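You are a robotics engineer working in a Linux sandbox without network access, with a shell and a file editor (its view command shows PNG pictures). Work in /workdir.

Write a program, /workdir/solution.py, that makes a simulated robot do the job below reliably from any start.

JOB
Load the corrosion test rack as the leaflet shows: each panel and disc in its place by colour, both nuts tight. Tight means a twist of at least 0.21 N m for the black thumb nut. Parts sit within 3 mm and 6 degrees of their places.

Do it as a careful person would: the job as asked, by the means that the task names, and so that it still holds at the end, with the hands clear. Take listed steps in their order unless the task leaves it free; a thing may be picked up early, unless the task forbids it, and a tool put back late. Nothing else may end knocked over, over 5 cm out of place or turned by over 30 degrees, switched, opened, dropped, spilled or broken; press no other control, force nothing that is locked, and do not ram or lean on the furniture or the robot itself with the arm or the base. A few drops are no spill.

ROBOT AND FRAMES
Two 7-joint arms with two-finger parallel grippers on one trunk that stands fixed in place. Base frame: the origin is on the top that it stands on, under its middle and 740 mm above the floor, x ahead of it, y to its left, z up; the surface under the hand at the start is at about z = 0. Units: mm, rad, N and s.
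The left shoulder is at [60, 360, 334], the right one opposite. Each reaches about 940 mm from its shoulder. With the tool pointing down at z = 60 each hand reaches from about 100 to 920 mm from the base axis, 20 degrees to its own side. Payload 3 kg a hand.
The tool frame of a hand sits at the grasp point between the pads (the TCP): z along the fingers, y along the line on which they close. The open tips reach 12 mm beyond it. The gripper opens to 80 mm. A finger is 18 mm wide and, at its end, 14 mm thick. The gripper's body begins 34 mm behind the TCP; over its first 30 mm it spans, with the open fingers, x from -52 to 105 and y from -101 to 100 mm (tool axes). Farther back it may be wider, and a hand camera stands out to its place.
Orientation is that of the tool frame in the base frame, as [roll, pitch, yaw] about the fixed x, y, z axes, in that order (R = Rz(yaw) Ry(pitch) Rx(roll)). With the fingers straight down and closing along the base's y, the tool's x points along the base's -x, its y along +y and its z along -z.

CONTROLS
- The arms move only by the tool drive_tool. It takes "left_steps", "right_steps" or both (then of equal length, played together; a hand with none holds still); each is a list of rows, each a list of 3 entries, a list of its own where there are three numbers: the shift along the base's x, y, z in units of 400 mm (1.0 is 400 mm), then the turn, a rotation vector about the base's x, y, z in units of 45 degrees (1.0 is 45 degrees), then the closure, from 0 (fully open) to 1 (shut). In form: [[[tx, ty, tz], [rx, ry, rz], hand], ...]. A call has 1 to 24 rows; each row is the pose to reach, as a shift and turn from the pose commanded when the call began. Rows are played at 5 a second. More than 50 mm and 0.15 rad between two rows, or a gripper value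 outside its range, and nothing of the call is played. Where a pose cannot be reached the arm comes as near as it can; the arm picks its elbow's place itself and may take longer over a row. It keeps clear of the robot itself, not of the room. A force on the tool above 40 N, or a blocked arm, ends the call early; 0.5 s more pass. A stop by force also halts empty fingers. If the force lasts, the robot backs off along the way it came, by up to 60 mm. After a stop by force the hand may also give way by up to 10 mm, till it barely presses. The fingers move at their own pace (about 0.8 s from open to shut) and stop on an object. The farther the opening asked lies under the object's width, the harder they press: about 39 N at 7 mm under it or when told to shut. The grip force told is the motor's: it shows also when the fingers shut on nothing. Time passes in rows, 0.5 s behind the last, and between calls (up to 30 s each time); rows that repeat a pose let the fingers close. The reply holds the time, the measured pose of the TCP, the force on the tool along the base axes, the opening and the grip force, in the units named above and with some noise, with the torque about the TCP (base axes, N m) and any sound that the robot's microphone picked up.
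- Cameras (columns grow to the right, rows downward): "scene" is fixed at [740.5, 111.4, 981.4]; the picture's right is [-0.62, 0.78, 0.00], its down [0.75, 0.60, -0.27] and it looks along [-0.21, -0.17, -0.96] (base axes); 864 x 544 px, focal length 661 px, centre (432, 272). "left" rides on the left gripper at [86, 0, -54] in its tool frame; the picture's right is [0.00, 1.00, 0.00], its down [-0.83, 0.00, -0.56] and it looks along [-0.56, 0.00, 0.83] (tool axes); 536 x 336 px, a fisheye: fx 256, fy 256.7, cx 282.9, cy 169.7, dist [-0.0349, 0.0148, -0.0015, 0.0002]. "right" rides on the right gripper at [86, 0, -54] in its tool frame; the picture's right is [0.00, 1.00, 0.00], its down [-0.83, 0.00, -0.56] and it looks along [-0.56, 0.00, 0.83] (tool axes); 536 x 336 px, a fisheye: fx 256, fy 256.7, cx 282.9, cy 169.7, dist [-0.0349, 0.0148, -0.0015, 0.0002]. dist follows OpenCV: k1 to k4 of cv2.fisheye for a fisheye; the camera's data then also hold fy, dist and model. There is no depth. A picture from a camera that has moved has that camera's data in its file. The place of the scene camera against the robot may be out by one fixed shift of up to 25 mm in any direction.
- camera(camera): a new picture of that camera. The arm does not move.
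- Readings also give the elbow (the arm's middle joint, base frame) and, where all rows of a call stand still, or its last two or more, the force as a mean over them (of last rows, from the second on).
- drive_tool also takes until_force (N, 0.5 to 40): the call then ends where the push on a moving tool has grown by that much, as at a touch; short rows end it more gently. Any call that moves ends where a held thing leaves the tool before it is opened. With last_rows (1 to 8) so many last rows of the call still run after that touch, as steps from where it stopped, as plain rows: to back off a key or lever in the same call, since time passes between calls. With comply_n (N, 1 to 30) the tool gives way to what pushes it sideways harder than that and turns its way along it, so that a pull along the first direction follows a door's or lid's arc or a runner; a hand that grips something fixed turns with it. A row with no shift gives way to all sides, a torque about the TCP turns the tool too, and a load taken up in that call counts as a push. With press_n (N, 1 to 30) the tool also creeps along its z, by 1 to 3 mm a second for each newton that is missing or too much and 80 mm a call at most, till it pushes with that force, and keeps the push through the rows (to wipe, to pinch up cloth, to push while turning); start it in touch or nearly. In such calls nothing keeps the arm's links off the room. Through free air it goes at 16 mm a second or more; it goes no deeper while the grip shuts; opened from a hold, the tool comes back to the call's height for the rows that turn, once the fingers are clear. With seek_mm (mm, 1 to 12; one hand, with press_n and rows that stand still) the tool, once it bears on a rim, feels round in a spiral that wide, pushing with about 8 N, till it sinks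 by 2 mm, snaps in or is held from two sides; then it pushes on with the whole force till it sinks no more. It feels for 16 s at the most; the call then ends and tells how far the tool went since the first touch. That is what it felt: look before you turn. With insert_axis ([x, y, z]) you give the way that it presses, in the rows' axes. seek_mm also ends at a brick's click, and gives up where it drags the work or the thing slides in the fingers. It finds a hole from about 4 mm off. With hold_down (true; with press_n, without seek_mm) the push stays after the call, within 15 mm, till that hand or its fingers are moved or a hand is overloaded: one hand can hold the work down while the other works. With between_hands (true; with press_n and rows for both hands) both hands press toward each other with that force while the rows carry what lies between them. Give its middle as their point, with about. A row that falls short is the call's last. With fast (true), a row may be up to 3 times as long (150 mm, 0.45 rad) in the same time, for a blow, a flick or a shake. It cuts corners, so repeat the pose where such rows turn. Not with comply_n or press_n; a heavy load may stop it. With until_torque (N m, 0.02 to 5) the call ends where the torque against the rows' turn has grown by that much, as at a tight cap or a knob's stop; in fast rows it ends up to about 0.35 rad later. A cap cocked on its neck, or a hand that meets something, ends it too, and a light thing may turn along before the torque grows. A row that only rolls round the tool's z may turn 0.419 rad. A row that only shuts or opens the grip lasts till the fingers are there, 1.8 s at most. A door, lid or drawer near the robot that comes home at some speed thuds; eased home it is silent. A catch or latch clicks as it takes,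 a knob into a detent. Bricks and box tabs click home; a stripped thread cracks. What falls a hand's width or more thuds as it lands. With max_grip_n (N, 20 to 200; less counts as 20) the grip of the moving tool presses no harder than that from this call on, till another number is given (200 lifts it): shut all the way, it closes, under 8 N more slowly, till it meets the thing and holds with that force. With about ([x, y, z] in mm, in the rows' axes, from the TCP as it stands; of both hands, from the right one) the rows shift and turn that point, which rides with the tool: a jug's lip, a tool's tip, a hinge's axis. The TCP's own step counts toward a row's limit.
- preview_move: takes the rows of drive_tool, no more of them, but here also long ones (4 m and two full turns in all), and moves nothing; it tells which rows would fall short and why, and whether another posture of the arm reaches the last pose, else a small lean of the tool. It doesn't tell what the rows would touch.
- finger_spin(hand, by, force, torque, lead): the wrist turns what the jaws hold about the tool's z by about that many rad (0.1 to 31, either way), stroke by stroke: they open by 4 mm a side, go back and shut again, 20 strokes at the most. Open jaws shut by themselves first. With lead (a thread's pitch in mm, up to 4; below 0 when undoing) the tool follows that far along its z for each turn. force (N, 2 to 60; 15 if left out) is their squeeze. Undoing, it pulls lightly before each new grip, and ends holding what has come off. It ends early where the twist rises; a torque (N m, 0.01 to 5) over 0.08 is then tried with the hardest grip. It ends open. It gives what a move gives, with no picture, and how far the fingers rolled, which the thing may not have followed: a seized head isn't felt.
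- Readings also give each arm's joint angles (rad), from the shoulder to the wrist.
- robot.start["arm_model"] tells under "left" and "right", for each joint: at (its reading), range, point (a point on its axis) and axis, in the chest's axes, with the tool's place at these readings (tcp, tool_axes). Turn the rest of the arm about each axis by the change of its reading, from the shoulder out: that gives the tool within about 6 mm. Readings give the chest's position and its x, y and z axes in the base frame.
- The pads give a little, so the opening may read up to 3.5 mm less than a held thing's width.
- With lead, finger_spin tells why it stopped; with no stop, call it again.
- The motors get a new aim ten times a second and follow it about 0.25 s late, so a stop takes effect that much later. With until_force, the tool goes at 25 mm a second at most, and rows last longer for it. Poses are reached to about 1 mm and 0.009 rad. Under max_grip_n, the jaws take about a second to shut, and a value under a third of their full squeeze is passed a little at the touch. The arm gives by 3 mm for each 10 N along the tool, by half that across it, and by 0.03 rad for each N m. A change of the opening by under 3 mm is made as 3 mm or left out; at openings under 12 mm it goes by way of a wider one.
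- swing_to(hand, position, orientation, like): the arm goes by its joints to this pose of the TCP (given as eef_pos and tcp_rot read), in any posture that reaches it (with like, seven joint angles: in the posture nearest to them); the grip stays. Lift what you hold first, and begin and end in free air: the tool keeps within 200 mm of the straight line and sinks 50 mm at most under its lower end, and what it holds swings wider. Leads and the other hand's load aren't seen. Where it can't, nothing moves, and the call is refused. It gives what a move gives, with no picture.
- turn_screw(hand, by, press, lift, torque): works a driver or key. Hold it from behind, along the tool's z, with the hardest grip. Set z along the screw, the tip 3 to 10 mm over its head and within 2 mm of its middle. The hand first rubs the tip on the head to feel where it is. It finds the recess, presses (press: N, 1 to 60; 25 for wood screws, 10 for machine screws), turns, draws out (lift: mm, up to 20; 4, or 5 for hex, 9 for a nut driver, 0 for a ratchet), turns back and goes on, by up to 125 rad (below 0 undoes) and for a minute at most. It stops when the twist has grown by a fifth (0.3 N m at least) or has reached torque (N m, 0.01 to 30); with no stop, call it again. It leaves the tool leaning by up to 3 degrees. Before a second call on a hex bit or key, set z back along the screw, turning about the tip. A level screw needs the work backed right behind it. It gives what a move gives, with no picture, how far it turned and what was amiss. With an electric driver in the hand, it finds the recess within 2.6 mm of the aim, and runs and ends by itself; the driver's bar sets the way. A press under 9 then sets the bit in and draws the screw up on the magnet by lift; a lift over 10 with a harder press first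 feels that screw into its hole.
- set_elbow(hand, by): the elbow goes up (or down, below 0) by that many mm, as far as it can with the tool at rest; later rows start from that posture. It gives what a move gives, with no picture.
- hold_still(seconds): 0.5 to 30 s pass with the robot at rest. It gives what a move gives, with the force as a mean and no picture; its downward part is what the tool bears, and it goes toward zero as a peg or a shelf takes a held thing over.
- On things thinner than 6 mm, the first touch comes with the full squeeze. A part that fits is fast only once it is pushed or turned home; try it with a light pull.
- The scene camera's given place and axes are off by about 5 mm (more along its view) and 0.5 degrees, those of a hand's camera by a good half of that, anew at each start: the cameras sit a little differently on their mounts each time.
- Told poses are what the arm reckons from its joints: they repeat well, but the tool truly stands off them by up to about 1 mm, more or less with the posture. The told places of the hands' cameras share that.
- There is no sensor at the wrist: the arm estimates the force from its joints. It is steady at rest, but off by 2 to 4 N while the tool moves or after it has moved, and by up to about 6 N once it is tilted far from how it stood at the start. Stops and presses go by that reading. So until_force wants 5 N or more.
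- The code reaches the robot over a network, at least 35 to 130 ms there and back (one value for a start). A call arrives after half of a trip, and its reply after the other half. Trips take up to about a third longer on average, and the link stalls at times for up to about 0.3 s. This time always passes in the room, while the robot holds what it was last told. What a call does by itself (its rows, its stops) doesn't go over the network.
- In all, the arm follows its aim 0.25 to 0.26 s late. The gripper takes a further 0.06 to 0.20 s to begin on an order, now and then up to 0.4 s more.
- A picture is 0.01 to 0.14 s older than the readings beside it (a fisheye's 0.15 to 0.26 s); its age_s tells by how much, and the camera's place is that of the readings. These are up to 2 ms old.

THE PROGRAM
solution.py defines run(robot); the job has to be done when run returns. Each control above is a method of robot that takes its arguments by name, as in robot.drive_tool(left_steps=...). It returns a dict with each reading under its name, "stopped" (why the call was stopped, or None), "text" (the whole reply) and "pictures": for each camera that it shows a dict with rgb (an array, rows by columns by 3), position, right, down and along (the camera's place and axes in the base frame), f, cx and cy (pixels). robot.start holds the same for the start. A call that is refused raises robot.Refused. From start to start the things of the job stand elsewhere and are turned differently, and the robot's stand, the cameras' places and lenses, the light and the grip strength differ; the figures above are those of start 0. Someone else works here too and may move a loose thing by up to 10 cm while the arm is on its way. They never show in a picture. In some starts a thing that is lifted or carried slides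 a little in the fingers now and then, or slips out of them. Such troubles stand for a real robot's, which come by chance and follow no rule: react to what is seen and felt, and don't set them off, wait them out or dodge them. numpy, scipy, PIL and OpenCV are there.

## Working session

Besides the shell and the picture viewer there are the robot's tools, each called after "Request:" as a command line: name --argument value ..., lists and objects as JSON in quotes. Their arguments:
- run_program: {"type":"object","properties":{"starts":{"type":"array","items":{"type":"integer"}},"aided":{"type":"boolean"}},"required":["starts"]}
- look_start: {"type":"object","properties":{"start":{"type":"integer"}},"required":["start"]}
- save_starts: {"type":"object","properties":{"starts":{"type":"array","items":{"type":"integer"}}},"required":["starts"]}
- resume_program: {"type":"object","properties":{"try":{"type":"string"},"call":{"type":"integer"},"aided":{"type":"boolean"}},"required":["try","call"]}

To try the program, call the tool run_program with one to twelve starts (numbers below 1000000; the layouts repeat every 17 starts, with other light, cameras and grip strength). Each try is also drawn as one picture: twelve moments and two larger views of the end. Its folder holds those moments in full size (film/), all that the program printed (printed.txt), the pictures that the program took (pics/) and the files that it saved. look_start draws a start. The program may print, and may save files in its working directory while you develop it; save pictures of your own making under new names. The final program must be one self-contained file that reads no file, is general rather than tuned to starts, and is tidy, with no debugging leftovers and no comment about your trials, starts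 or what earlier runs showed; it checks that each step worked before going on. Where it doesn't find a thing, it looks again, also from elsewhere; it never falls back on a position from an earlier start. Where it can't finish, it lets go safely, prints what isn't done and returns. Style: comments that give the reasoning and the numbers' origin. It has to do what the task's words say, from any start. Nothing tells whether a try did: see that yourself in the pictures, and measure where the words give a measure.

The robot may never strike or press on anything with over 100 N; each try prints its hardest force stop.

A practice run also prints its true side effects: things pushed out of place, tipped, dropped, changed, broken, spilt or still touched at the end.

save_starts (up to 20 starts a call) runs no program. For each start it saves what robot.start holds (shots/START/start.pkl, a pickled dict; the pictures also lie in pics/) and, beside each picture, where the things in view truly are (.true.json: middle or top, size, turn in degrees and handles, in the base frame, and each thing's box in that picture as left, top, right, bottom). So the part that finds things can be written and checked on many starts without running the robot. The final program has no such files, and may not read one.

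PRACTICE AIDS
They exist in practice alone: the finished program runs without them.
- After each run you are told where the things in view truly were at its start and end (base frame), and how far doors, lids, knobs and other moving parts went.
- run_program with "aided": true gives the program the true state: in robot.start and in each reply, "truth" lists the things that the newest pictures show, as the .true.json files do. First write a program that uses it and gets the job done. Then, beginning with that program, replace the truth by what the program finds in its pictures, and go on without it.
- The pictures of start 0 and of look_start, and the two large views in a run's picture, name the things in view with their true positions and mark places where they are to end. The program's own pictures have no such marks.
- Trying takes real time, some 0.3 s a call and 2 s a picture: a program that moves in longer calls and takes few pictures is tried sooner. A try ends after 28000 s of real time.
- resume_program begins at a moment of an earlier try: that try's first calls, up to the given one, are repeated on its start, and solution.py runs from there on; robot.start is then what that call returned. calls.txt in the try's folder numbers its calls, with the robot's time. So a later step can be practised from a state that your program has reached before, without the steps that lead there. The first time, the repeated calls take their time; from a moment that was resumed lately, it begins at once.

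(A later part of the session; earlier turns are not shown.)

```bash
cd /workdir && sed -n 1,400p src/h_job.py
```

```text
# ---------------------------------------------------------------- the job

# Out to the side and above the leaflet, where a hand is in the way of neither the other one nor its view.
PARKS = {"right": (380, -520, 330), "left": (380, 600, 330)}
# The force reading is off by up to 4 N in motion, and the loose rack slides from about 30 N on.
TOUCH, PUSH = 9, 8
# The jaws open this much beyond a part's width to let go of it.
RELEASE = 8
# The task asks for 0.21 N m. Measurements scatter by 0.06 N m, so two of them have to show a margin:
# the larger one if the grip is strong enough for that.
TIGHT, AMPLY_TIGHT = 0.25, 0.33


class Mishap(Exception):
    """A step went wrong in a way that a new attempt may mend. A part that went astray is near place."""

    def __init__(self, text, place=None):
        super().__init__(text)
        self.place = place


class Hopeless(Exception):
    """The job can't be finished."""


class Job:
    def __init__(self, robot):
        self.robot = robot
        self.arms = [Arm(robot, side) for side in PARKS]
        mat = find_mat([View(picture) for picture in robot.start["pictures"].values()])
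        self.bench = Bench(mat, [arm.shoulder for arm in self.arms])
        self.todo, self.done = list(leaflet_steps()), []
        self.parked = set()
        self.shunned = []   # tool poses at which a hand met something unseen
        self.denied = []    # places of the wrist to which the robot has found no way since the last move
        self.confirmed = None   # the part that was last found again where a doubtful picture had shown it

    # ---- getting about

    def other(self, arm):
        return self.arms[arm is self.arms[0]]

    def arms_for(self, place):
        """Both arms, first the one that has the place nearer to mid reach."""
        return sorted(self.arms, key=lambda arm: abs(np.linalg.norm((place - arm.shoulder)[:2]) - 420))

    def route(self, arm, goal, *then):
        """Poses that take a hand to goal over all that stands on the table, if it can go on through then; or None."""
        wrist = apply(goal, WRIST)
        if (any(np.linalg.norm(twist_to(goal, bad) * [1, 1, 1, 40, 40, 40]) < 20 for bad in self.shunned)
                or sum(who is arm and np.linalg.norm(wrist - place) < 20 for who, place in self.denied) > 3):
            return None
        if self.other(arm).held is None:
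            self.park(self.other(arm))
        if arm.wound:
            self.free(arm)
        paths = (arm.course(goal, height) for height in (self.bench.top() + 15, 290))
        path = next((path for path in paths
                     if all(distance(self.bench.walls, apply(pose, arm.bulk)).min() > 8 for pose in path[1:-1])), None)
        if path is None or arm.reaches([*path, *then]):
            return path
        stuck = all(who is not arm for who, _ in self.denied) and not arm.reaches(path[:1])
        self.denied.append((arm, wrist))
        if stuck:
            self.free(arm)
            return self.route(arm, goal, *then)
        return None

    def free(self, arm):
        """Swing a twisted or stuck arm back into its plain posture, high over the table: it may sink by 50 mm in that.

        An arm that is stretched, or has joints in line, can't go straight up; a step aside frees it.
        """
        space, height = Space(self.bench), self.bench.top() + 90
        for aside in sorted(grid(60, 30), key=np.linalg.norm):
            start = shift(*aside) @ arm.aim
            path = [start, raised(start, max(0, height - arm.lowest(start)))]
            clear = not aside.any() or all(space.body_clear(pose, 5) and space.fingers_clear(pose, arm.gap, 5)
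                                           for pose in steps_between(arm.aim, start, 10, 1))
            if clear and arm.reaches(path) and not arm.move(*path):
                out = unit(self.bench.within(start[:3, 3], 0, (50, -400), (200, 400)) - arm.shoulder)
                place = np.r_[arm.shoulder[:2] + 500 * unit(out[:2]), 380]
                arm.swing(tool(place, arm.bearing(place) + arm.mid_roll))
                break
        self.parked.discard(arm)
        self.check_grip(arm)

    def follow(self, arm, *poses, **options):
        self.parked.discard(arm)
        self.denied = []
        stopped = arm.move(*poses, **options)
        self.check_grip(arm)
        if stopped:
            self.shunned.append(poses[-1])
            raise Mishap(f"the {arm.side} hand was stopped on its way")

    def travel(self, arm, path):
        self.follow(arm, *path)
        arm.tuck()

    def park(self, arm):
        if arm in self.parked:
            return
        goal = tool(self.bench.within(PARKS[arm.side], 190, (-np.inf, FENCES[0]), (np.inf, FENCES[1])))
        for stuck in (arm.wound, True):
            if stuck:
                self.free(arm)
            if not arm.move(*arm.course(goal, 290)):
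                arm.tuck()
                self.parked.add(arm)
                return
        raise Hopeless(f"the {arm.side} hand can't get out of the way")

    # ---- looking

    def look(self, arm):
        view = arm.look()
        view.bench = self.bench
        return view

    def view_of(self, arm, target, span, yaw, lean, unlike=()):
        """A picture of target from span mm away, with the tool about at that yaw and lean; None out of reach.

        It is taken from another side than the views in unlike.
        """
        space = Space(self.bench)
        changes = sorted(itertools.product(range(-180, 180, 15), (0, -10, -20, 12, 24), (0, 80)),
                         key=lambda change: np.abs(change) @ [1 / 30, 1 / 10, 1 / 40])
        for more_yaw, more_lean, more_span in changes:
            pose = tool((0, 0, 0), yaw + more_yaw, lean + more_lean)
            camera = pose @ arm.camera
            pose = shift(*(target - camera[:3, 3] - (span + more_span) * camera[:3, 2])) @ pose
            too_low = max(0, self.bench.top() + 15 - arm.lowest(pose))
            pose = shift(*(camera[:3, 2] * too_low / camera[2, 2])) @ pose
            new = all(angle((pose @ arm.camera)[:3, 3] - target, view.eye - target) > 25 for view in unlike)
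            path = new and arm.room(pose) > 0.15 and space.body_clear(pose, 25) and self.route(arm, pose)
            if path:
                self.travel(arm, path)
                return self.look(arm)
        return None

    def views_round(self, target, span, yaws=None, lean=5):
        """Pictures of target from two sides, by the arm that holds something, else the better one that can."""
        views = []
        for arm in [arm for arm in self.arms if arm.held is not None] or self.arms_for(target):
            for yaw in yaws or [arm.bearing(target) + arm.mid_roll + roll for roll in (-55, 55)]:
                view = self.view_of(arm, target, span, yaw, lean, views)
                if not view:
                    break
                views.append(view)
                if len(views) > 1:
                    return views
        return views

    def sweep(self, arm, yaw, lean):
        """Pictures of the arm's half of the table, from its end to the middle."""
        side, mat = np.sign(arm.shoulder[1]), self.bench.mat.pose
        views = [self.view_of(arm, apply(mat, (20, side * v, 0)), 380, heading(mat[:3, 0]) + yaw, lean)
                 for v in (430, 250, 70)]
        return [view for view in views if view]

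    def survey(self):
        """Look over the table, calibrate both hand cameras on the rack, and list the parts."""
        bench, views = self.bench, []
        for arm in self.arms:
            # The panels on the left would be edge-on from straight above, so that half is seen aslant.
            seen = self.sweep(arm, *((0, 24) if arm.side == "right" else (180, 12)))
            if not views:
                self.locate_rack(seen[-1:])
            side = np.sign(arm.shoulder[1])
            middle = arm.bearing(bench.rack.place) + arm.mid_roll
            close = [self.view_of(arm, bench.rack.place + 40 * Z, 200, middle + side * roll, lean)
                     for roll, lean in ((70, 20), (-20, -10), (-110, 10))]
            close = [view for view in close if view]
            arm.mount, rack = calibrate(bench.rack, close)
            if agreement(rack, close) < RACK_SURE:
                self.locate_rack(close)
                arm.mount, rack = calibrate(bench.rack, close)
            bench.rack = rack.at(levelled(rack.pose))
            arm.cast = bench.cast(seen + close)
            for view in seen + close:
                view.pose, view.cast = view.told @ arm.mount, arm.cast
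            views += seen + close
        bench.lay_out(find_flat(bench.mat, views, 36, 3)[0].pose)
        self.take_stock(views)
        for yaw in (90, -90):
            if self.missing():
                views += [view for arm in self.arms for view in self.sweep(arm, yaw, 10)]
                self.take_stock(views)

    def locate_rack(self, views=()):
        """Find the rack, which may have been moved by 100 mm; in more pictures if these don't show it."""
        bench = self.bench
        rack, seen = find_flat(bench.rack, views, 130, 9, bench.loose)
        if seen < RACK_SURE:
            rack, seen = find_flat(bench.rack, self.views_round(bench.rack.place, 330), 150, 45, bench.loose)
        if seen < RACK_SEEN:
            raise Hopeless("the rack isn't found")
        bench.rack = rack

    def track_rack(self, views, *hiding):
        """Follow the rack, which slides by some millimetres as parts go in; tells whether the views show it."""
        others = [*hiding, *self.bench.parts()]
        rack = slide(self.bench.rack, views, grid(7, 1), others)[0]
        rack = fit(rack, views, prior(np.eye(4), (5, 5, 0.7), (0.15, 0.15, 2)), others)
        if agreement(rack, views, others) < RACK_SEEN:
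            return False
        self.bench.rack = rack.at(levelled(rack.pose))
        return True

    def missing(self):
        """How many parts of each kind and colour are still needed, but neither listed nor held."""
        needed = Counter((seat.part.kind, seat.part.colour) for seat in self.todo)
        held = [arm.held for arm in self.arms if arm.held is not None]
        return needed - Counter((part.kind, part.colour) for part in self.bench.loose + held)

    def take_stock(self, views, *area):
        """List the missing parts that the views show: coloured and large ones first, which no other resembles."""
        bench, missing = self.bench, self.missing()
        if missing and not any(holder.name == "white cup" for holder in bench.holders):
            missing[CUP, "white"] = 1
        for kind, colour in sorted(missing, key=lambda key: (key[1] not in HUES, -key[0].half)):
            count = missing[kind, colour]
            for part, like in find_parts(kind, colour, count, views, bench, *area)[:count + 2]:
                if kind is CUP and like > SURE:
                    bench.holders.append(part)
                    break
                if self.missing()[kind, colour]:
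                    # Only close pictures tell which way up a part is, and how it lies after a fall.
                    plain = kind.reversible and part.tilt < 5 and like > SURE and not area
                    part = part if plain else self.inspect(part)
                    if part:
                        bench.add(part)

    def inspect(self, part, taken=()):
        """The part as close pictures from two sides show it, with those already taken; None if they don't."""
        if part.kind is TUBE and 45 < part.tilt < 135:
            # A low look at each end tells which of them is open.
            views = self.views_round(part.place, 170, [heading(part.axis) + yaw for yaw in (15, 165)], lean=-18)
        else:
            views = self.views_round(part.place, 170)
        found = find_parts(part.kind, part.colour, 1, [*views, *taken], self.bench, part.place, 1.5 * part.kind.reach)
        if not found or found[0][1] < SEEN:
            return None
        part = found[0][0]
        return part.at(part.pose @ turn(Y, 180)) if part.kind is TUBE and gaping(part, views) < 0 else part

    def search(self, place):
        """Look for the missing parts as far round a place as they are moved, or mostly roll."""
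        place = self.bench.within(np.r_[place[:2], MAT_TOP], 60)
        self.take_stock(self.views_round(place, 340), place, 230)

    # ---- picking up

    def choices(self, seat):
        """The loose parts for the seat, first those that stand upright."""
        wanted = seat.part.kind, seat.part.colour
        for yaw in (None, 0, 120, -120):
            if yaw is not None:
                self.take_stock([view for arm in self.arms for view in self.sweep(arm, yaw, 15)])
            parts = [part for part in self.bench.loose if (part.kind, part.colour) == wanted]
            if parts:
                return sorted(parts, key=lambda part: part.tilt > 20)
        raise Hopeless(f"no {seat.part.name} is to be found")

    def seat_for(self, part):
        return next(seat for seat in self.todo if seat.part.kind is part.kind)

    def plans(self, part, seat, shifting=True):
        """(arm, grasp, steepest): first the grasps in which the part can go straight to its seat.

        Then those from which it can be set down more upright, and with shifting those that just get
        it out of an awkward place; steepest is the tilt which it is then to stay under. A panel
        can't be stood up on the mat, so it is passed to the other hand instead.
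        """
        space, spots = Space(self.bench, part), free_spots(self.bench, part.place, part)
        options = grasps(self.arms_for(part.place), part)

        def onward(arm, grasp, steepest):
            held, grip = grasp.held, grasp.grip
            if steepest is None:
                return self.seatings(arm, held, grip.width, seat, space)
            if part.kind is PANEL:
                return self.passings(arm, held, space)
            return self.set_downs(arm, held, grip.width, spots, steepest, space)

        aims = [None, part.tilt - 10] + [part.tilt + 25] * shifting
        for steepest, (margin, deep) in itertools.product(aims, ((4, True), (4, False), (1.5, False))):
            dead_ends = set()
            for arm, grasp in options:
                way_on = arm, tuple(np.round(grasp.held.axis, 1)), grasp.grip
                fitting = grasp.grip is part.kind.grips[0] and angle(grasp.held.axis, -Z) < part.kind.askew
                if way_on in dead_ends or steepest is None and not fitting:
                    continue
                grasp = space.admit(grasp, margin, deep)
                if grasp and min(arm.room(grasp.pose), arm.room(raised(grasp.pose, 130))) > 0.1:
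                    if next(onward(arm, grasp, steepest), None):
                        yield arm, grasp, steepest
                    else:
                        dead_ends.add(way_on)

    def seatings(self, arm, held, width, seat, space):
        """The tool poses with the held part in its seat, each with that in which it is about to enter."""
        goal = self.bench.rack.pose @ seat.part.pose
        for pose in placings(arm, held, goal, self.bench.rack.place):
            entering, over = (goal @ seat.entry(depth) @ inv(goal) @ pose for depth in (7, -max(10, sinkage(held))))
            if (space.lowest(pose, goal[:3, 2], seat, width + RELEASE) is not None and space.body_clear(entering, 4)
                    and min(arm.room(pose), arm.room(raised(over, 20))) > 0.1):
                yield pose, over

    def set_downs(self, arm, held, width, spots, steepest, space):
        for spot in spots:
            for pose, rest in settings(arm, held, spot, steepest):
                if (space.body_clear(pose, 4) and space.fingers_clear(raised(pose, 0.5), width + RELEASE, 3)
                        and rest.distance(space.points).min() > 8
                        and min(arm.room(pose), arm.room(raised(pose, 130))) > 0.1):
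                    yield pose, rest

    def passings(self, arm, held, space):
        taker = self.other(arm)
        for pose, grasp in meetings(arm, taker, held):
            if all(hand.room(at @ shift(z=-back)) > 0.15 and space.body_clear(at @ shift(z=-back), 15)
                   for hand, at in ((arm, pose), (taker, grasp.pose)) for back in (0, 70)):
                yield pose, grasp

    def recognise(self, part, views, listed):
        """The part as these last pictures show it, to about half a millimetre; it replaces the one listed."""
        self.bench.loose.remove(listed)
        others = self.bench.things()
        seen, like = settle(slide(part, views, grid(7, 1), others)[0], views, others)
        # Its colour is known by now, so clear edges will do: those of an empty place have a support below 0.2.
        if like < (LIKELY if listed is self.confirmed else SEEN) and agreement(seen, views, others) < 0.55:
            self.confirmed = self.inspect(part, views)
            if self.confirmed:
                self.bench.add(self.confirmed)
                raise Mishap(f"the {part.name} doesn't lie as was thought")
            raise Mishap(f"the {part.name} is no longer where it was", part.place)
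        self.bench.add(seen)
        return seen

    def pick(self, part, seat):
        """Take a part; returns the arm and the tilt under which the part has to be set down first, if at all.

        Returns None where no hand can take it.
        """
        # The hand that is about to take a panel sees it edge-on, so that is looked at beforehand.
        if part.kind is PANEL:
            part = self.recognise(part, self.views_round(part.place, 170), part)
        for arm, grasp, steepest in self.plans(part, seat):
            path = self.route(arm, grasp.above(45), grasp.pose)
            if path:
                break
        else:
            return None
        arm.opening = grasp.opening
        self.travel(arm, path)
        if part.kind is not PANEL:
            part = self.recognise(grasp.part, [self.look(arm)], part)
            grasp = Grasp(part, part.pose @ inv(grasp.held.pose), grasp.grip, grasp.opening)
        self.bench.loose.remove(part)

        # On a thin part that lies flat every tenth counts, so there the fingertips feel for the top.
        tips = make_fingers(grasp.opening).at(grasp.pose).skin(10)
        feel = 3 * ((tips[:, 2] - self.bench.floor(tips)).min() < 2 and np.ptp(part.rim()[:, 2]) < 8)
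        stopped = (arm.move(grasp.above(22), pace=25)
                   or arm.move(grasp.above(-feel), pace=3 if feel else 6, until_force=TOUCH))
        if stopped and arm.pose[2, 3] > grasp.pose[2, 3] + max(2.5, grasp.spare):
            self.shunned.append(path[-1])
            arm.move(grasp.above(45))
            raise Mishap(f"the fingers met something above the {part.name}", part.place)
        if not self.pinch(arm, grasp):
            arm.move(grasp.above(45))
            raise Mishap(f"the jaws didn't shut on the {part.name}", part.place)
        self.follow(arm, grasp.above(30), pace=12)
        return arm, steepest

    def pinch(self, arm, grasp):
        """Shut the jaws, and tell whether they have the part; if not, they open again."""
        arm.jaws(0, max_grip_n=grasp.part.kind.squeeze)
        # The pads give by up to 3.5 mm, and shut on nothing the jaws read 0.
        if not max(grasp.grip.width - 4.5, 1.5) < arm.gap < grasp.grip.width + 1.3:
            arm.jaws(grasp.opening)
            return False
        # The jaws draw the part to their middle; along the pads it stays as it was met.
        missed = inv(arm.pose) @ grasp.pose
        missed[1, 3] = 0
        arm.held, arm.width = Part(grasp.part.kind, grasp.part.colour, missed @ grasp.held.pose), arm.gap
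        return True

    def check_grip(self, arm):
        if arm.held is not None and arm.gap < max(arm.width - 3, arm.width / 2):
            name, arm.held = arm.held.name, None
            arm.jaws(30)
            raise Mishap(f"the {name} slipped out of the fingers", arm.pose[:3, 3])

    def let_go(self, arm, axis, by=45):
        arm.held = None
        arm.jaws(arm.width + RELEASE)
```

```bash
cd /workdir && sed -n 400,750p src/h_job.py
```

```text
        arm.jaws(arm.width + RELEASE)
        arm.drive([arm.aim] * 2)
        arm.move(shift(*(by * axis)) @ arm.aim, pace=15)

    def set_down(self, arm, steepest=181):
        """Put the held part on a free spot of the mat, and see how it has come to rest."""
        space, spots, prospects = Space(self.bench), free_spots(self.bench, arm.pose[:3, 3]), {}

        def promising(option):
            rest = option[1]
            way = *np.round(rest.place / 40), *np.round(2 * rest.axis)
            if way not in prospects:
                prospects[way] = any(self.plans(rest, self.seat_for(rest), shifting=False))
            return prospects[way] and rest.distance(space.points).min() > 22

        # Best so that a hand can bring it on from there, with room for a finger all round.
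        first, second = (self.set_downs(arm, arm.held, arm.width, spots, steepest, space) for _ in range(2))
        for pose, rest in itertools.islice(itertools.chain(filter(promising, first), second), 80):
            path = self.route(arm, raised(pose, 20), pose)
            if path:
                break
        else:
            raise Hopeless(f"there is no place to put the {arm.held.name} down")
        self.travel(arm, path)
        arm.move(raised(pose, -2), pace=4, until_force=6)
        self.check_grip(arm)
        # A panel that topples lies on the lower finger, which has to be drawn out lengthwise.
        self.let_go(arm, -arm.pose[:3, 2] if rest.kind is PANEL else Z)
        part = self.inspect(rest)
        if part is None:
            raise Mishap(f"the {rest.name} didn't stay where it was put", rest.place)
        self.bench.add(part)

    def hand_over(self, giver):
        """Pass the held part to the other hand, which takes it as it is to be fitted; returns that arm."""
        taker = self.other(giver)
        for pose, grasp in itertools.islice(self.passings(giver, giver.held, Space(self.bench)), 12):
            path = self.route(giver, pose)
            if path:
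                self.travel(giver, path)
                path = self.route(taker, grasp.pose @ shift(z=-70), grasp.pose)
                if path:
                    break
        else:
            raise Mishap(f"the hands can't pass the {giver.held.name}")
        taker.opening = grasp.opening
        self.travel(taker, path)
        taken = not taker.move(grasp.pose, pace=8, until_force=TOUCH) and self.pinch(taker, grasp)
        if not taken:
            taker.move(path[-1])
            raise Mishap(f"the other hand missed the {giver.held.name}")
        self.let_go(giver, -giver.pose[:3, 2], 70)
        return taker

    # ---- fitting

    def sight(self, arm):
        """One picture for how the part lies in the fingers and where the rack is; tells whether that was seen."""
        view = self.look(arm)
        held = arm.held.at(arm.pose @ arm.held.pose)
        # Between flat pads it can slide along them and turn about the line on which they close.
        # A panel is edge-on and shows none of that.
        free = int(held.kind is not PANEL)
        slips = free * np.array([x * arm.pose[:3, 0] + z * arm.pose[:3, 2]
                                 for x in range(-6, 7) for z in np.arange(-4, sinkage(arm.held))])
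        tries = [slide(held.at(arm.pose @ turn(Y, degrees) @ arm.held.pose), [view], slips)
                 for degrees in range(-24 * free, 24 * free + 1, 4)]
        known = prior(arm.pose, (0.1 + 2 * free, 0.5, 0.1 + 2 * free), (1, 0.1 + 4 * free, 1))
        tries = [fit(start, [view], known) for start in (held, max(tries, key=score)[0])]
        stayed, slid = (agreement(part, [view]) for part in tries)
        held = tries[int(slid > stayed + 0.04)]
        arm.held = held.at(inv(arm.pose) @ held.pose)
        return self.track_rack([view], held)

    def insert(self, arm, seat):
        """Bring the held part over its seat, lower it in, and leave the hand there."""
        for attempt in range(4):
            for pose, over in self.seatings(arm, arm.held, arm.width, seat, Space(self.bench)):
                near = np.linalg.norm(twist_to(arm.aim, over) * [1, 1, 1, 60, 60, 60]) < 40 and not arm.wound
                path = [over] if near else self.route(arm, over)
                if path:
                    break
            else:
                raise Mishap(f"the hand can't bring the {seat.name}")
            self.travel(arm, path)
            if not self.sight(arm):
                self.locate_rack()
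            elif self.lower(arm, seat, pose, attempt):
                return
        raise Mishap(f"the {seat.name} won't go in")

    def lower(self, arm, seat, planned, attempt):
        """Feel the held part into its seat, and tell whether it went in; if not, the hand backs out."""
        goal = self.bench.rack.pose @ seat.part.pose
        axis, is_panel = goal[:3, 2], seat.part.kind is PANEL
        spin = min((turn(Z, degrees) for degrees in range(0, 360, 180 if is_panel else 1)),
                   key=lambda spin: np.linalg.norm(twist_to(planned, goal @ spin @ inv(arm.held.pose))[3:]))

        def at(entry):
            return goal @ entry @ spin @ inv(arm.held.pose)

        def short_of(entry):
            return (arm.pose - at(entry))[:3, 3] @ axis

        def sunk():
            return seat.way - short_of(np.eye(4))

        def feel(entry, pace, force=TOUCH):
            stopped = arm.move(at(entry), pace=pace, until_force=force)
            self.check_grip(arm)
            return stopped

        def seek(width):
            arm.drive([arm.aim] * 3, press_n=PUSH, seek_mm=width, insert_axis=(-axis).tolist())
            self.check_grip(arm)

        def gauge():
            """Find out how far a panel has slid in the fingers, by where its corner meets the top beside the slot."""
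            self.follow(arm, at(shift(5) @ seat.entry(-sinkage(arm.held))), pace=10)
            feel(shift(5) @ seat.entry(15), 2.5)
            arm.held = arm.held.at(arm.held.pose @ shift(z=-short_of(seat.entry(0))))
            self.follow(arm, at(shift(5) @ seat.entry(-5)), pace=10)

        def hop():
            """The slot is 1.1 mm wider than the panel is thick. Rubbing round for it would turn the
            panel between the pads, so the corner hops across till it goes down unhindered."""
            for aside in map(shift, (0, 0.8, -0.8, 1.6, -1.6, 2.4, -2.4)):
                self.follow(arm, at(aside @ seat.entry(-5)), pace=10)
                if not feel(aside @ seat.entry(7), 2.5) or short_of(seat.entry(4)) < 0:
                    # Along to the slot's end and a little beyond, upright against it, and back to the middle.
                    for inset, degrees in ((-2 - attempt, 14), (-2 - attempt, 0), (0, 0)):
                        feel(aside @ seat.entry(7, inset, degrees), 3, 2 * TOUCH)
                    feel(aside @ end, 4)
                    return

        height = Space(self.bench).lowest(at(np.eye(4)), axis, seat, arm.width + RELEASE)
        if height is None:
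            return False
        end = shift(z=height or -1.5)
        if is_panel:
            # Where less of it is left between the pads they give more, by up to a millimetre.
            if attempt or arm.gap < arm.width - 0.4:
                gauge()
            if not feel(seat.entry(-5), 5):
                hop()
        else:
            self.follow(arm, at(seat.entry(-3)), pace=10)
            feel(end, 5)
            # The tube leans in its socket, so its mouth follows the funnel's spiral by some millimetres.
            if sunk() < seat.least:
                seek((6 if seat.part.kind is FUNNEL else 4) + attempt)
            # A stud widens 21 mm under its tip. A disc tips off that step by itself, a spacer may stay on it.
            if seat.part.kind is SPACER and seat.least < sunk() < 25:
                seek(2)
        if sunk() < seat.least:
            self.follow(arm, shift(*((max(sunk(), 0) + 10) * axis)) @ arm.aim, pace=10)
            return False
        return True

    def tighten(self, arm, seat):
        """Run the nut down its stud, and twist it on until it is measured to be tight."""
        place, grip = apply(arm.pose, arm.held.place), NUT.grips[0]
        over = (grip.frame[2, 3] + grip.deepest) * Z
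        down = np.r_[place[:2], seat.part.place[2]] + over
        arm.held = None
        arm.jaws(arm.width + RELEASE + 4)
        arm.move(tool(place + over, heading(-arm.aim[:3, 0])))
        series = 0
        for _ in range(8):
            # It has five turns to go, of 1.5 mm each, and a call lasts for some three.
            arm.note(self.robot.finger_spin(hand=arm.side, by=31, lead=1.5, force=15, torque=AMPLY_TIGHT))
            arm.aim = arm.pose
            if arm.reply["stopped"] or arm.pose[2, 3] < down[2] - 2:
                # That stop goes by a reading which errs widely in motion, so it proves nothing.
                twist, series = self.wrench(arm, down), series + 1
                if twist > TIGHT:
                    print(f"The {seat.name} is tight: it withstands {twist:.2f} N m.")
                    return
                if series > 3:
                    break
        print(f"Not done: the {seat.name} couldn't be measured to be tight.")

    def wrench(self, arm, place):
        """Twist the nut at place on with the hardest grip; returns the torque that it twice withstood.

        The pads slip on the 12 ribs, and bite twice as well at one of each 30 degrees as on average:
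        0.33 N m with the weakest grip, 0.7 with the strongest. So the strokes step through two ribs.
        """
        arm.unroll()
        twists = [0.0]
        for yaw in heading(-arm.aim[:3, 0]) + np.arange(30, -30, -5):
            arm.move(tool(place, yaw))
            arm.jaws(0)
            arm.drive([arm.aim @ turn(Z, degrees) for degrees in (2, 4, 6, 6)])
            # The reading is off by 0.1 N m or more after each move, but stays so while only the jaws open.
            loaded = arm.torque
            arm.jaws(arm.width + RELEASE + 4)
            arm.drive([arm.aim] * 2)
            twists = sorted([*twists, loaded - arm.torque])
            if twists[-2] > AMPLY_TIGHT:
                break
        return twists[-2]

    def standing(self, seat, views):
        """The seat's part as the views show it, there or stuck higher up; its likeness, and whether it is home."""
        self.track_rack(views, seat.part.at(self.bench.rack.pose @ seat.part.pose))
        part = seat.part.at(self.bench.rack.pose @ seat.settled.pose)
        others = [thing for thing in self.bench.things() if not np.allclose(thing.pose, part.pose)]
        tries = [slide(part, views, shifts, others)[0]
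                 for shifts in (grid(1, 1), np.arange(0, seat.way + 5)[:, None] * part.axis)]
        tries = [fit(start, views, prior(np.eye(4), (1, 1, 1.5), (2, 2, 2)), others) for start in tries]
        low, high = (likeness(seen, views, others) for seen in tries)
        seen, like = (tries[1], high) if high > low + 0.1 else (tries[0], low)
        # The task allows 3 mm and 6 degrees; the pictures err by a millimetre or so.
        return seen, like, (seen.place - part.place) @ part.axis < 3.5 and angle(seen.axis, part.axis) < 6

    def check_seat(self, arm, seat):
        """See that the part has stayed where it was let go, and has sunk all the way."""
        place = apply(self.bench.rack.pose, seat.part.place)
        views = [] if seat.part.kind is PANEL else [self.look(arm)]
        seen, like, home = self.standing(seat, views)
        if like < SEEN or not home:
            seen, like, home = self.standing(seat, views + self.views_round(place, 170))
        # It was felt to go in, so a poor likeness alone doesn't prove it gone.
        if like > LIKELY and home:
            return
        if seat.part.kind is NUT and like > LIKELY:
            raise Hopeless(f"the {seat.name} is tight before it is down")
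        if like > SEEN:
            self.bench.add(seen)
        raise Mishap(f"the {seat.name} isn't home", place)

    # ---- the steps

    def recover(self, mishap, seat):
        """Empty the hands and find what went astray; tells whether it has fallen home by itself."""
        for arm in self.arms:
            if arm.held is not None:
                self.set_down(arm)
        if mishap.place is not None and self.missing():
            place = apply(self.bench.rack.pose, seat.part.place)
            if seat is self.todo[0] and np.linalg.norm((place - mishap.place)[:2]) < 40:
                seen, like, home = self.standing(seat, self.views_round(place, 170))
                if like > SEEN:
                    if home and seat.part.kind is not NUT:
                        return True
                    self.bench.add(seen)
            if self.missing():
                self.search(mishap.place)
        return False

    def persist(self, step, seat):
        """Try a step again and again until it tells that it is done."""
        mishap = None
        for _ in range(12):
            try:
                if mishap and self.recover(mishap, seat):
                    return
                mishap = None
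                if step(seat):
                    return
            except Mishap as new:
                print(f"Trying again: {new}.")
                mishap = new if new.place is not None or not mishap else mishap
        raise Hopeless(f"the {seat.name} failed time and again")

    def make_room(self, seat):
        """Move one part out of the way that the panels would shut in; tells whether none is left."""
        bench = self.bench
        panels = [later.settled for later in self.todo if later.part.kind is PANEL]
        for part in bench.loose:
            if not part.held_up and bench.rack.distance(part.place, 130) < 130:
                bench.fitted = panels
                shut_in = not any(self.plans(part, self.seat_for(part)))
                bench.fitted = []
                picked = shut_in and self.pick(part, self.seat_for(part))
                if picked:
                    self.set_down(picked[0])
                    return False
        return True

    def fill(self, seat):
        """Fit a part in the seat, or only stand it up first; tells whether it is fitted."""
        picked = next(filter(None, (self.pick(part, seat) for part in self.choices(seat))), None)
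        if not picked:
            if not self.shunned:
                raise Hopeless(f"no hand can take the {seat.part.name} where it lies")
            self.shunned = []
            raise Mishap(f"only ways to the {seat.part.name} are left on which a hand was stopped")
        arm, steepest = picked
        if steepest is not None:
            if seat.part.kind is not PANEL:
                self.set_down(arm, steepest)
                return False
            arm = self.hand_over(arm)
        self.insert(arm, seat)
        if seat.part.kind is NUT:
            self.tighten(arm, seat)
        self.let_go(arm, (self.bench.rack.pose @ seat.part.pose)[:3, 2])
        self.check_seat(arm, seat)
        return True

    def review(self):
        """Put back on the list what later work has unseated; the nuts hold all that is on the studs."""
        views = self.views_round(self.bench.rack.place + 70 * Z, 250)
        for seat in list(self.done):
            if seat.part.kind in (PANEL, TUBE, FUNNEL):
                _, like, home = self.standing(seat, views)
                if like < LIKELY or like > SEEN and not home:
                    self.bench.fitted.remove(seat.settled)
                    self.done.remove(seat)
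                    self.todo.append(seat)

    def work_off(self):
        while self.todo:
            self.persist(self.fill, self.todo[0])
            self.done.append(self.todo.pop(0))
            self.bench.fitted.append(self.done[-1].settled)

    def run(self):
        self.survey()
        self.persist(self.make_room, self.todo[0])
        self.work_off()
        self.review()
        self.work_off()

    def leave(self):
        """Let go of what is still held, on the mat or else just over the nearest top, and take the hands away."""
        for arm in self.arms:
            if arm.held is not None:
                with suppress(Mishap, Hopeless):
                    self.set_down(arm)
            if arm.held is not None:
                arm.move(raised(arm.aim, -arm.aim[2, 3]), pace=5, until_force=TOUCH)
                self.let_go(arm, Z)
            # They may still be shut on something that is fitted.
            arm.jaws(arm.gap + RELEASE)
        for arm in self.arms:
            with suppress(Hopeless):
                self.park(arm)


def run(robot):
    job = Job(robot)
    try:
        job.run()
        print("All parts are seen in their places.")
    except Exception as trouble:    # whatever has ended the job, the hands have to let go
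        print(f"Stopped: {trouble}. Not done: {', '.join(seat.name for seat in job.todo) or 'the last look'}.")
    job.leave()
```

```bash
cd /workdir && for f in bm.py b1.py t1.py t2.py show.py; do echo "== $f"; cat $f; done; ls runs | tr '\n' ' '; cat runs/039_start145/printed.txt
```

```text
== bm.py
# benchmark data: survey pictures of earlier runs with calibrated mounts + truth
from tools import *
import glob, os, sys, time
g=src(); globals().update(g)
KINDS={k.name:k for k in (PANEL,DISC,SPACER,NUT,TUBE,FUNNEL,CUP)}
SH=[np.array((60,360,334)),np.array((60,-360,334))]
def survey(run, upto=None):
    s=int(run.split('start')[1])
    if run.startswith('009'):
        vs=views_of(g,run); mo=pk('mounts9.pkl')[s]
        b=Bench(make_mat().at(matpose(g,s)),SH); b.rack=b.rack.at(matpose(g,s)@shift(-39.7,1))
    else:
        N=sorted(int(f.split('/p')[-1][:-4]) for f in glob.glob(f'runs/{run}/p*.pkl')); vs=[]; mo={}
        L=open(f'runs/{run}/log.txt').read().split('\n'); k=next((i for i,l in enumerate(L) if l.startswith('>> find')),len(L))
        last=max(int(l[1:].split()[0]) for l in L[:k] if l.startswith('#'))
        for n in N:
            if not os.path.exists(f'runs/{run}/s{n:03d}.pkl'): continue
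            st=pk(f'runs/{run}/s{n:03d}.pkl'); p=pk(f'runs/{run}/p{n:03d}.pkl'); mo[p['side']]=st['mount']
            if n<=(upto or last):
                p=pic(f'runs/{run}/p{n:03d}.pkl'); v=View(p); v.side=p['side']; v.n=n; v.hand=[PALM.at(st['tool']),make_fingers(st['gap']).at(st['tool'])]; vs.append(v)
        if os.path.exists(f'runs/{run}/mounts.pkl'): mo=pk(f'runs/{run}/mounts.pkl')
        b=Bench(make_mat().at(matpose(g,s)),SH); b.rack=b.rack.at(matpose(g,s)@shift(-39.7,1))
    for v in vs: v.pose=v.told@mo[v.side]; v.bench=b
    return s,vs,b
def true_parts(s):
    out=[]
    for t in truth(s%17):
        n=t['name'].split(); kind=KINDS[n[-1]]; c='white' if kind is SPACER else n[0]; T=shift(*t['centre'])
        if kind is PANEL: T=T@turn(Z,t['yaw']-90)
        if kind is SPACER and t.get('tilt',0)>45: T=T@turn(Z,t['yaw']+90)@turn(Y,90)
        out.append(Part(kind,c,T,kind is not SPACER))
    return out
RUNS=[f'009_start{s}' for s in (35,36,37,38,39,40,41,48,49)]+[f'015_start{s}' for s in (0,52,64,65,66,67)]
def cast_from(views,b):
    P=apply(b.mat.pose,list(itertools.product(range(-130,131,12),range(-325,326,12),[8.5])))
    return np.median(np.vstack([sample(v.chroma(),v.project(P[v.sees(P,[],[b.rack])])) for v in views]),0)
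_survey=survey
def survey(run,upto=None):
    s,vs,b=_survey(run,upto)
    for side in ('left','right'):
        own=[v for v in vs if v.side==side]; c=b.cast(own[:3])
        for v in own: v.cast=c
    return s,vs,b
== b1.py
from bm import *
from collections import Counter
runs=[RUNS[int(a)] for a in sys.argv[1:]]
for run in runs:
    s,vs,b=survey(run); T=true_parts(s); t0=time.time(); out=[]
    need=Counter((q.part.kind,q.part.colour) for q in leaflet_steps()); need[CUP,'white']=1
    for kind,colour in sorted(need,key=lambda k:(k[1] in('white','steel','black'),-k[0].half)):
        n=need[kind,colour]; r=find_parts(kind,colour,n,vs,b); txt=[]
        for i,(p,l) in enumerate(r):
            tr=[q for q in T if q.kind is kind and q.colour==colour]
            e=min([np.linalg.norm(q.place-p.place) for q in tr]) if tr else -1
            if i<n or l>0.3: txt.append(('|' if i==n else '')+f'{l:.2f}'+(f'({e:.0f})' if e>2.5 else '')+(f't{p.tilt:.0f}' if p.tilt>3 else '')+('!H' if kind.holder and not p.held_up else ''))
            if i<n: (b.holders.append(p) if kind is CUP else b.add(p))
        out.append(f'{colour[:2]}{kind.name[0]}:'+','.join(txt)+(' MISSING' if len(r)<n else ''))
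    print(run,f'{time.time()-t0:.0f}s',' '.join(out),flush=True)
== t1.py
from show import *
def full(run,n,at=None):
    v=state(run,n); s=pk(f'runs/{run}/s{(at or n):03d}.pkl'); b=v.bench
    b.holders=[Thing('holder',[(PANEL if T[2,3]>30 else DISC).holder],T) if name=='holder' else Part(CUP,'white',T) for name,T in s['holders']]
    return v
if __name__=='__main__':
  for ns in ((334,337),(340,343),(354,357),(360,363),(374,378),(381,384)):
    vs=[full('038_start132',n,334) for n in ns]; b=vs[0].bench; b.loose=[p for p in b.loose if p.colour!='steel']
    for v in vs: v.bench=b
    r=find_parts(DISC,'steel',1,vs,b,np.array([440,-290,10.]),60)
    print(ns,[(p.place.round(1).tolist(),round(p.tilt),p.held_up,round(l,2)) for p,l in r])
  print([h.place.round().tolist() for h in b.holders])
== t2.py
from show import *
P=np.array([745,-118,16.]); ims=[]
for run in ('038_start128','026_start111'):
    N=numbers(run); vs=[state(run,n) for n in N[:26]]; m={}
    for v in vs: m[pk(f'runs/{run}/p{v.n:03d}.pkl')['side']]=v
    sel=[v for v in vs if v.sees(P[None])[0]]; sel=sorted(sel,key=lambda v:v.n)[:7]
    for v in sel:
        ref=m[pk(f'runs/{run}/p{v.n:03d}.pkl')['side']]; v.cast=ref.cast; v.bench=ref.bench; v.pose=v.told@inv(ref.told)@ref.pose
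        uv=v.project(P); s=v.pixel_size(P); r=60/s
        M=np.array([[110/r,0,110-uv[0]*110/r],[0,110/r,110-uv[1]*110/r]])
        a=cv2.warpAffine(v.rgb,M,(220,220),flags=cv2.INTER_CUBIC); t=v.tint('white'); t=(np.dstack([t[...,0],t[...,0],0.5*t[...,0]+0.5*(1-t[...,1])])*255).astype(np.uint8)
        a=np.vstack([a,cv2.warpAffine(t,M,(220,220))]); cv2.putText(a,f'{run[-3:]}:{v.n}',(3,15),0,0.5,(255,0,0),1); ims.append(a)
    print(run,apply(inv(v.bench.mat.pose),P))
montage(ims,'m.png',7,1)
== show.py
# show.py RUN N... [-o] : montage of hand pictures (call numbers; negative = from the end); -o overlays the believed state
from tools import *
import sys,glob
g=src(); globals().update(g)
KINDS={k.name:k for k in (PANEL,DISC,SPACER,NUT,TUBE,FUNNEL,CUP)}
def state(run,n):
    p=pic(f'runs/{run}/p{n:03d}.pkl'); s=pk(f'runs/{run}/s{n:03d}.pkl'); v=View(p,s['mount']); v.tool=s['tool']
    b=Bench(make_mat().at(s['mat']),[np.array((60,360,334)),np.array((60,-360,334))]); b.rack=b.rack.at(s['rack'])
    v.hand=[PALM.at(s['tool']),make_fingers(s['gap']).at(s['tool'])]
    b.loose=[Part(KINDS[k],c,T,h) for k,c,T,h in s['loose']]; b.fitted=[Part(KINDS[k],c,T) for k,c,T in s['fitted']]; b.holders=[h for q in b.loose for h in q.holders()]; v.cast=s.get('cast',0.0)
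    v.held=s['held'] and Part(KINDS[s['held'][0]],s['held'][1],s['tool']@s['held'][2]); v.bench=b; v.n=n
    return v
def numbers(run): return sorted(int(f.split('/p')[-1][:-4]) for f in glob.glob(f'runs/{run}/p*.pkl'))
if __name__=='__main__':
    run=sys.argv[1]; a=[x for x in sys.argv[2:] if x[0]!='-' or x[1].isdigit()]; N=numbers(run); ims=[]
    sc=1.5 if '-b' in sys.argv else 1
    for x in map(int,a):
        v=state(run,N[x] if x<0 else min(N,key=lambda n:abs(n-x)))
        im=overlay(v,[v.bench.rack,*v.bench.parts()]+([v.held] if v.held else []),sc=2) if '-o' in sys.argv else np.ascontiguousarray(v.rgb[::-1,::-1])
        im=cv2.resize(im,(int(536*sc),int(336*sc)),interpolation=cv2.INTER_AREA); cv2.putText(im,str(v.n),(5,18),0,0.6,(255,255,0),2); ims.append(im)
    montage(ims,'m.png',2 if sc>1 or len(ims)==4 else min(3,len(ims)),1)
002_start1 003_start0 004_start0 005_start0 006_start18 006_start20 006_start22 006_start27 006_start30 006_start31 007_start0 008_start0 009_start34 009_start35 009_start36 009_start37 009_start38 009_start39 009_start40 009_start41 009_start44 009_start47 009_start48 009_start49 010_start54 010_start61 011_start61 012_start61 013_start61 014_start61 015_start0 015_start52 015_start64 015_start65 015_start66 015_start67 016_start0 017_start0 018_start52 020_start0 020_start52 021_start52 022_start52 022_start67 022_start70 022_start73 022_start75 022_start81 023_start101 023_start87 023_start88 023_start90 023_start92 023_start93 023_start97 023_start98 024_start93 025_start93 026_start106 026_start108 026_start109 026_start110 026_start111 026_start112 026_start114 026_start118 027_start204 027_start205 027_start206 027_start207 027_start208 027_start209 027_start210 028_start209 029_start209 030_start209 031_start210 032_start206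 033_start209 034_start204 035_start204 036_start102 036_start103 036_start104 036_start105 036_start107 036_start113 036_start115 036_start116 036_start117 036_start123 036_start125 036_start127 037_start104 038_start119 038_start120 038_start121 038_start122 038_start124 038_start126 038_start128 038_start129 038_start130 038_start131 038_start132 038_start133 039_start134 039_start135 039_start136 039_start137 039_start138 039_start139 039_start140 039_start141 039_start142 039_start143 039_start144 039_start145 Stopped: no white spacer is to be found. Not done: white spacer on stud 2, black nut on stud 1, black nut on stud 2, tube in the socket, funnel on the tube.
```

```bash
cd /workdir && cat tools.py | head -80; ls runs/039_start145 runs/039_start145/* | head -30; ls shots | tr '\n' ' '
```

```text
import pickle, json, numpy as np, cv2
def load(s): return pickle.load(open(f'/workdir/shots/{s}/start.pkl','rb'))
def truth(s): return json.load(open(f'/workdir/shots/{s}/pics/000_scene.true.json'))['things']
def save(name, rgb): cv2.imwrite('/workdir/v/'+name, np.ascontiguousarray(rgb[...,::-1]))
def pk(f): return pickle.load(open(f,'rb'))
def montage(ims, name, cols=2, scale=1.0):
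    ims=[cv2.resize(i,None,fx=scale,fy=scale,interpolation=cv2.INTER_CUBIC) for i in ims]
    h=max(i.shape[0] for i in ims); w=max(i.shape[1] for i in ims)
    rows=(len(ims)+cols-1)//cols
    M=np.zeros((rows*h,cols*w,3),np.uint8)
    for k,i in enumerate(ims): M[k//cols*h:k//cols*h+i.shape[0],k%cols*w:k%cols*w+i.shape[1]]=i
    save(name,M)
class Cam:
    def __init__(s,p):
        s.p=np.array(p['position'],float); s.R=np.array([p['right'],p['down'],p['along']],float).T
        u,_,vt=np.linalg.svd(s.R); s.R=u@vt
        s.f=p['f']; s.fy=p.get('fy',p['f']); s.cx=p['cx']; s.cy=p['cy']; s.k=p.get('dist') if p.get('model')=='fisheye' else None
        s.rgb=p.get('rgb')
    def proj(s,P):
        q=(np.asarray(P,float)-s.p)@s.R
        if s.k is None: return np.stack([s.f*q[...,0]/q[...,2]+s.cx,s.fy*q[...,1]/q[...,2]+s.cy],-1)
        r=np.hypot(q[...,0],q[...,1])+1e-12; t=np.arctan2(r,q[...,2]); k=s.k
        td=t*(1+k[0]*t**2+k[1]*t**4+k[2]*t**6+k[3]*t**8)
        return np.stack([s.f*td*q[...,0]/r+s.cx,s.fy*td*q[...,1]/r+s.cy],-1)
    def ray(s,uv):
        uv=np.asarray(uv,float); x=(uv[...,0]-s.cx)/s.f; y=(uv[...,1]-s.cy)/s.fy
        if s.k is None: d=np.stack([x,y,np.ones_like(x)],-1)
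        else:
            td=np.hypot(x,y)+1e-12; t=td.copy(); k=s.k
            for _ in range(8): t=td/(1+k[0]*t**2+k[1]*t**4+k[2]*t**6+k[3]*t**8)
            d=np.stack([np.sin(t)*x/td,np.sin(t)*y/td,np.cos(t)],-1)
        d=d@s.R.T; return d/np.linalg.norm(d,axis=-1,keepdims=True)
    def on(s,uv,z):
        d=s.ray(uv); return s.p+d*((z-s.p[2])/d[...,2])[...,None]
    def warp(s,o,ex,ey,w,h,res=0.25):
        X,Y=np.meshgrid(np.arange(0,w,res),np.arange(0,h,res))
        P=np.asarray(o,float)+X[...,None]*np.asarray(ex,float)+Y[...,None]*np.asarray(ey,float)
        uv=s.proj(P).astype(np.float32)
        return cv2.remap(s.rgb,uv[...,0],uv[...,1],cv2.INTER_CUBIC)
def tri(obs):
    A=np.zeros((3,3)); b=np.zeros(3)
    for c,uv in obs:
        d=c.ray(uv); M=np.eye(3)-np.outer(d,d); A+=M; b+=M@c.p
    P=np.linalg.solve(A,b); return P,[np.round(c.proj(P)-uv,1) for c,uv in obs]
from scipy.spatial.transform import Rotation as Rot
from scipy.optimize import least_squares
from scipy import ndimage as ndi
def fixed(p,m):
    c=Cam(p); c.p=c.p+c.R@m[:3]; c.R=c.R@Rot.from_rotvec(m[3:6]).as_matrix(); return c
def circle(c,r,n=60,ax=(0,0,1)):
    ax=np.array(ax,float); ax/=np.linalg.norm(ax); e1=np.cross(ax,[0.3,1,0.1]); e1/=np.linalg.norm(e1); e2=np.cross(ax,e1)
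    a=np.arange(n)*2*np.pi/n
    return np.asarray(c,float)+r*(np.cos(a)[:,None]*e1+np.sin(a)[:,None]*e2), (-np.sin(a)[:,None]*e1+np.cos(a)[:,None]*e2)
def edges(cam,P,T,rng=5):
    uv=cam.proj(P); t=cam.proj(P+0.2*T)-uv; t/=np.linalg.norm(t,axis=1,keepdims=True); n=np.stack([t[:,1],-t[:,0]],1)
    s=np.arange(-rng-1,rng+1.01,0.25)
    G=uv[:,None]+s[None,:,None]*n[:,None]
    im=cv2.GaussianBlur(cam.rgb.astype(np.float32),(0,0),0.7)
    pr=cv2.remap(im,G[...,0].astype(np.float32),G[...,1].astype(np.float32),cv2.INTER_CUBIC)
    g=np.linalg.norm(pr[:,4:]-pr[:,:-4],axis=2); ss=s[2:-2]
    k=np.clip(g.argmax(1),1,len(ss)-2); i=np.arange(len(P))
    a,b,c=g[i,k-1],g[i,k],g[i,k+1]; d=np.clip(0.5*(a-c)/np.minimum(a-2*b+c,-1e-6),-1,1)*0.25
    ok=(b>8)&(uv[:,0]>8)&(uv[:,0]<528)&(uv[:,1]>5)&(uv[:,1]<330)&(k>1)&(k<len(ss)-2)
    return uv+(ss[k]+d)[:,None]*n,n,ok
def draw(cam,curves,box=None,sc=3):
    im=cv2.resize(cam.rgb,None,fx=sc,fy=sc,interpolation=cv2.INTER_CUBIC)
    for P in curves:
        uv=(cam.proj(P)+0.5)*sc-0.5
        for q in uv: cv2.circle(im,(int(round(q[0])),int(round(q[1]))),0,(255,0,255),-1)
    if box is not None: im=im[box[1]*sc:box[3]*sc,box[0]*sc:box[2]*sc]
    return im
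def ortho(cam,o,ex,ey,w,h,res=0.2,lab=(0,0),sg=(1,1),step=10,gain=1.0):
    im=np.clip(cam.warp(o,ex,ey,w,h,res)*gain,0,255).astype(np.uint8)
    for a in np.arange(0,w,step):
        x=int(round(a/res)); im[::6,x]=(255,255,0); cv2.putText(im,str(int(lab[0]+sg[0]*a)),(x+2,12),0,0.4,(255,255,0),1)
    for a in np.arange(0,h,step):
        y=int(round(a/res)); im[y,::6]=(255,255,0); cv2.putText(im,str(int(lab[1]+sg[1]*a)),(2,y+12),0,0.4,(255,255,0),1)
    return im
def pic(f):
    p=pk(f)
runs/039_start145/calls.txt
runs/039_start145/film.png
runs/039_start145/printed.txt
runs/039_start145/solution.py

runs/039_start145:
calls.txt
film.png
printed.txt
solution.py
0 1 10 11 12 13 14 15 16 2 3 4 5 52 6 65 7 8 9 
```

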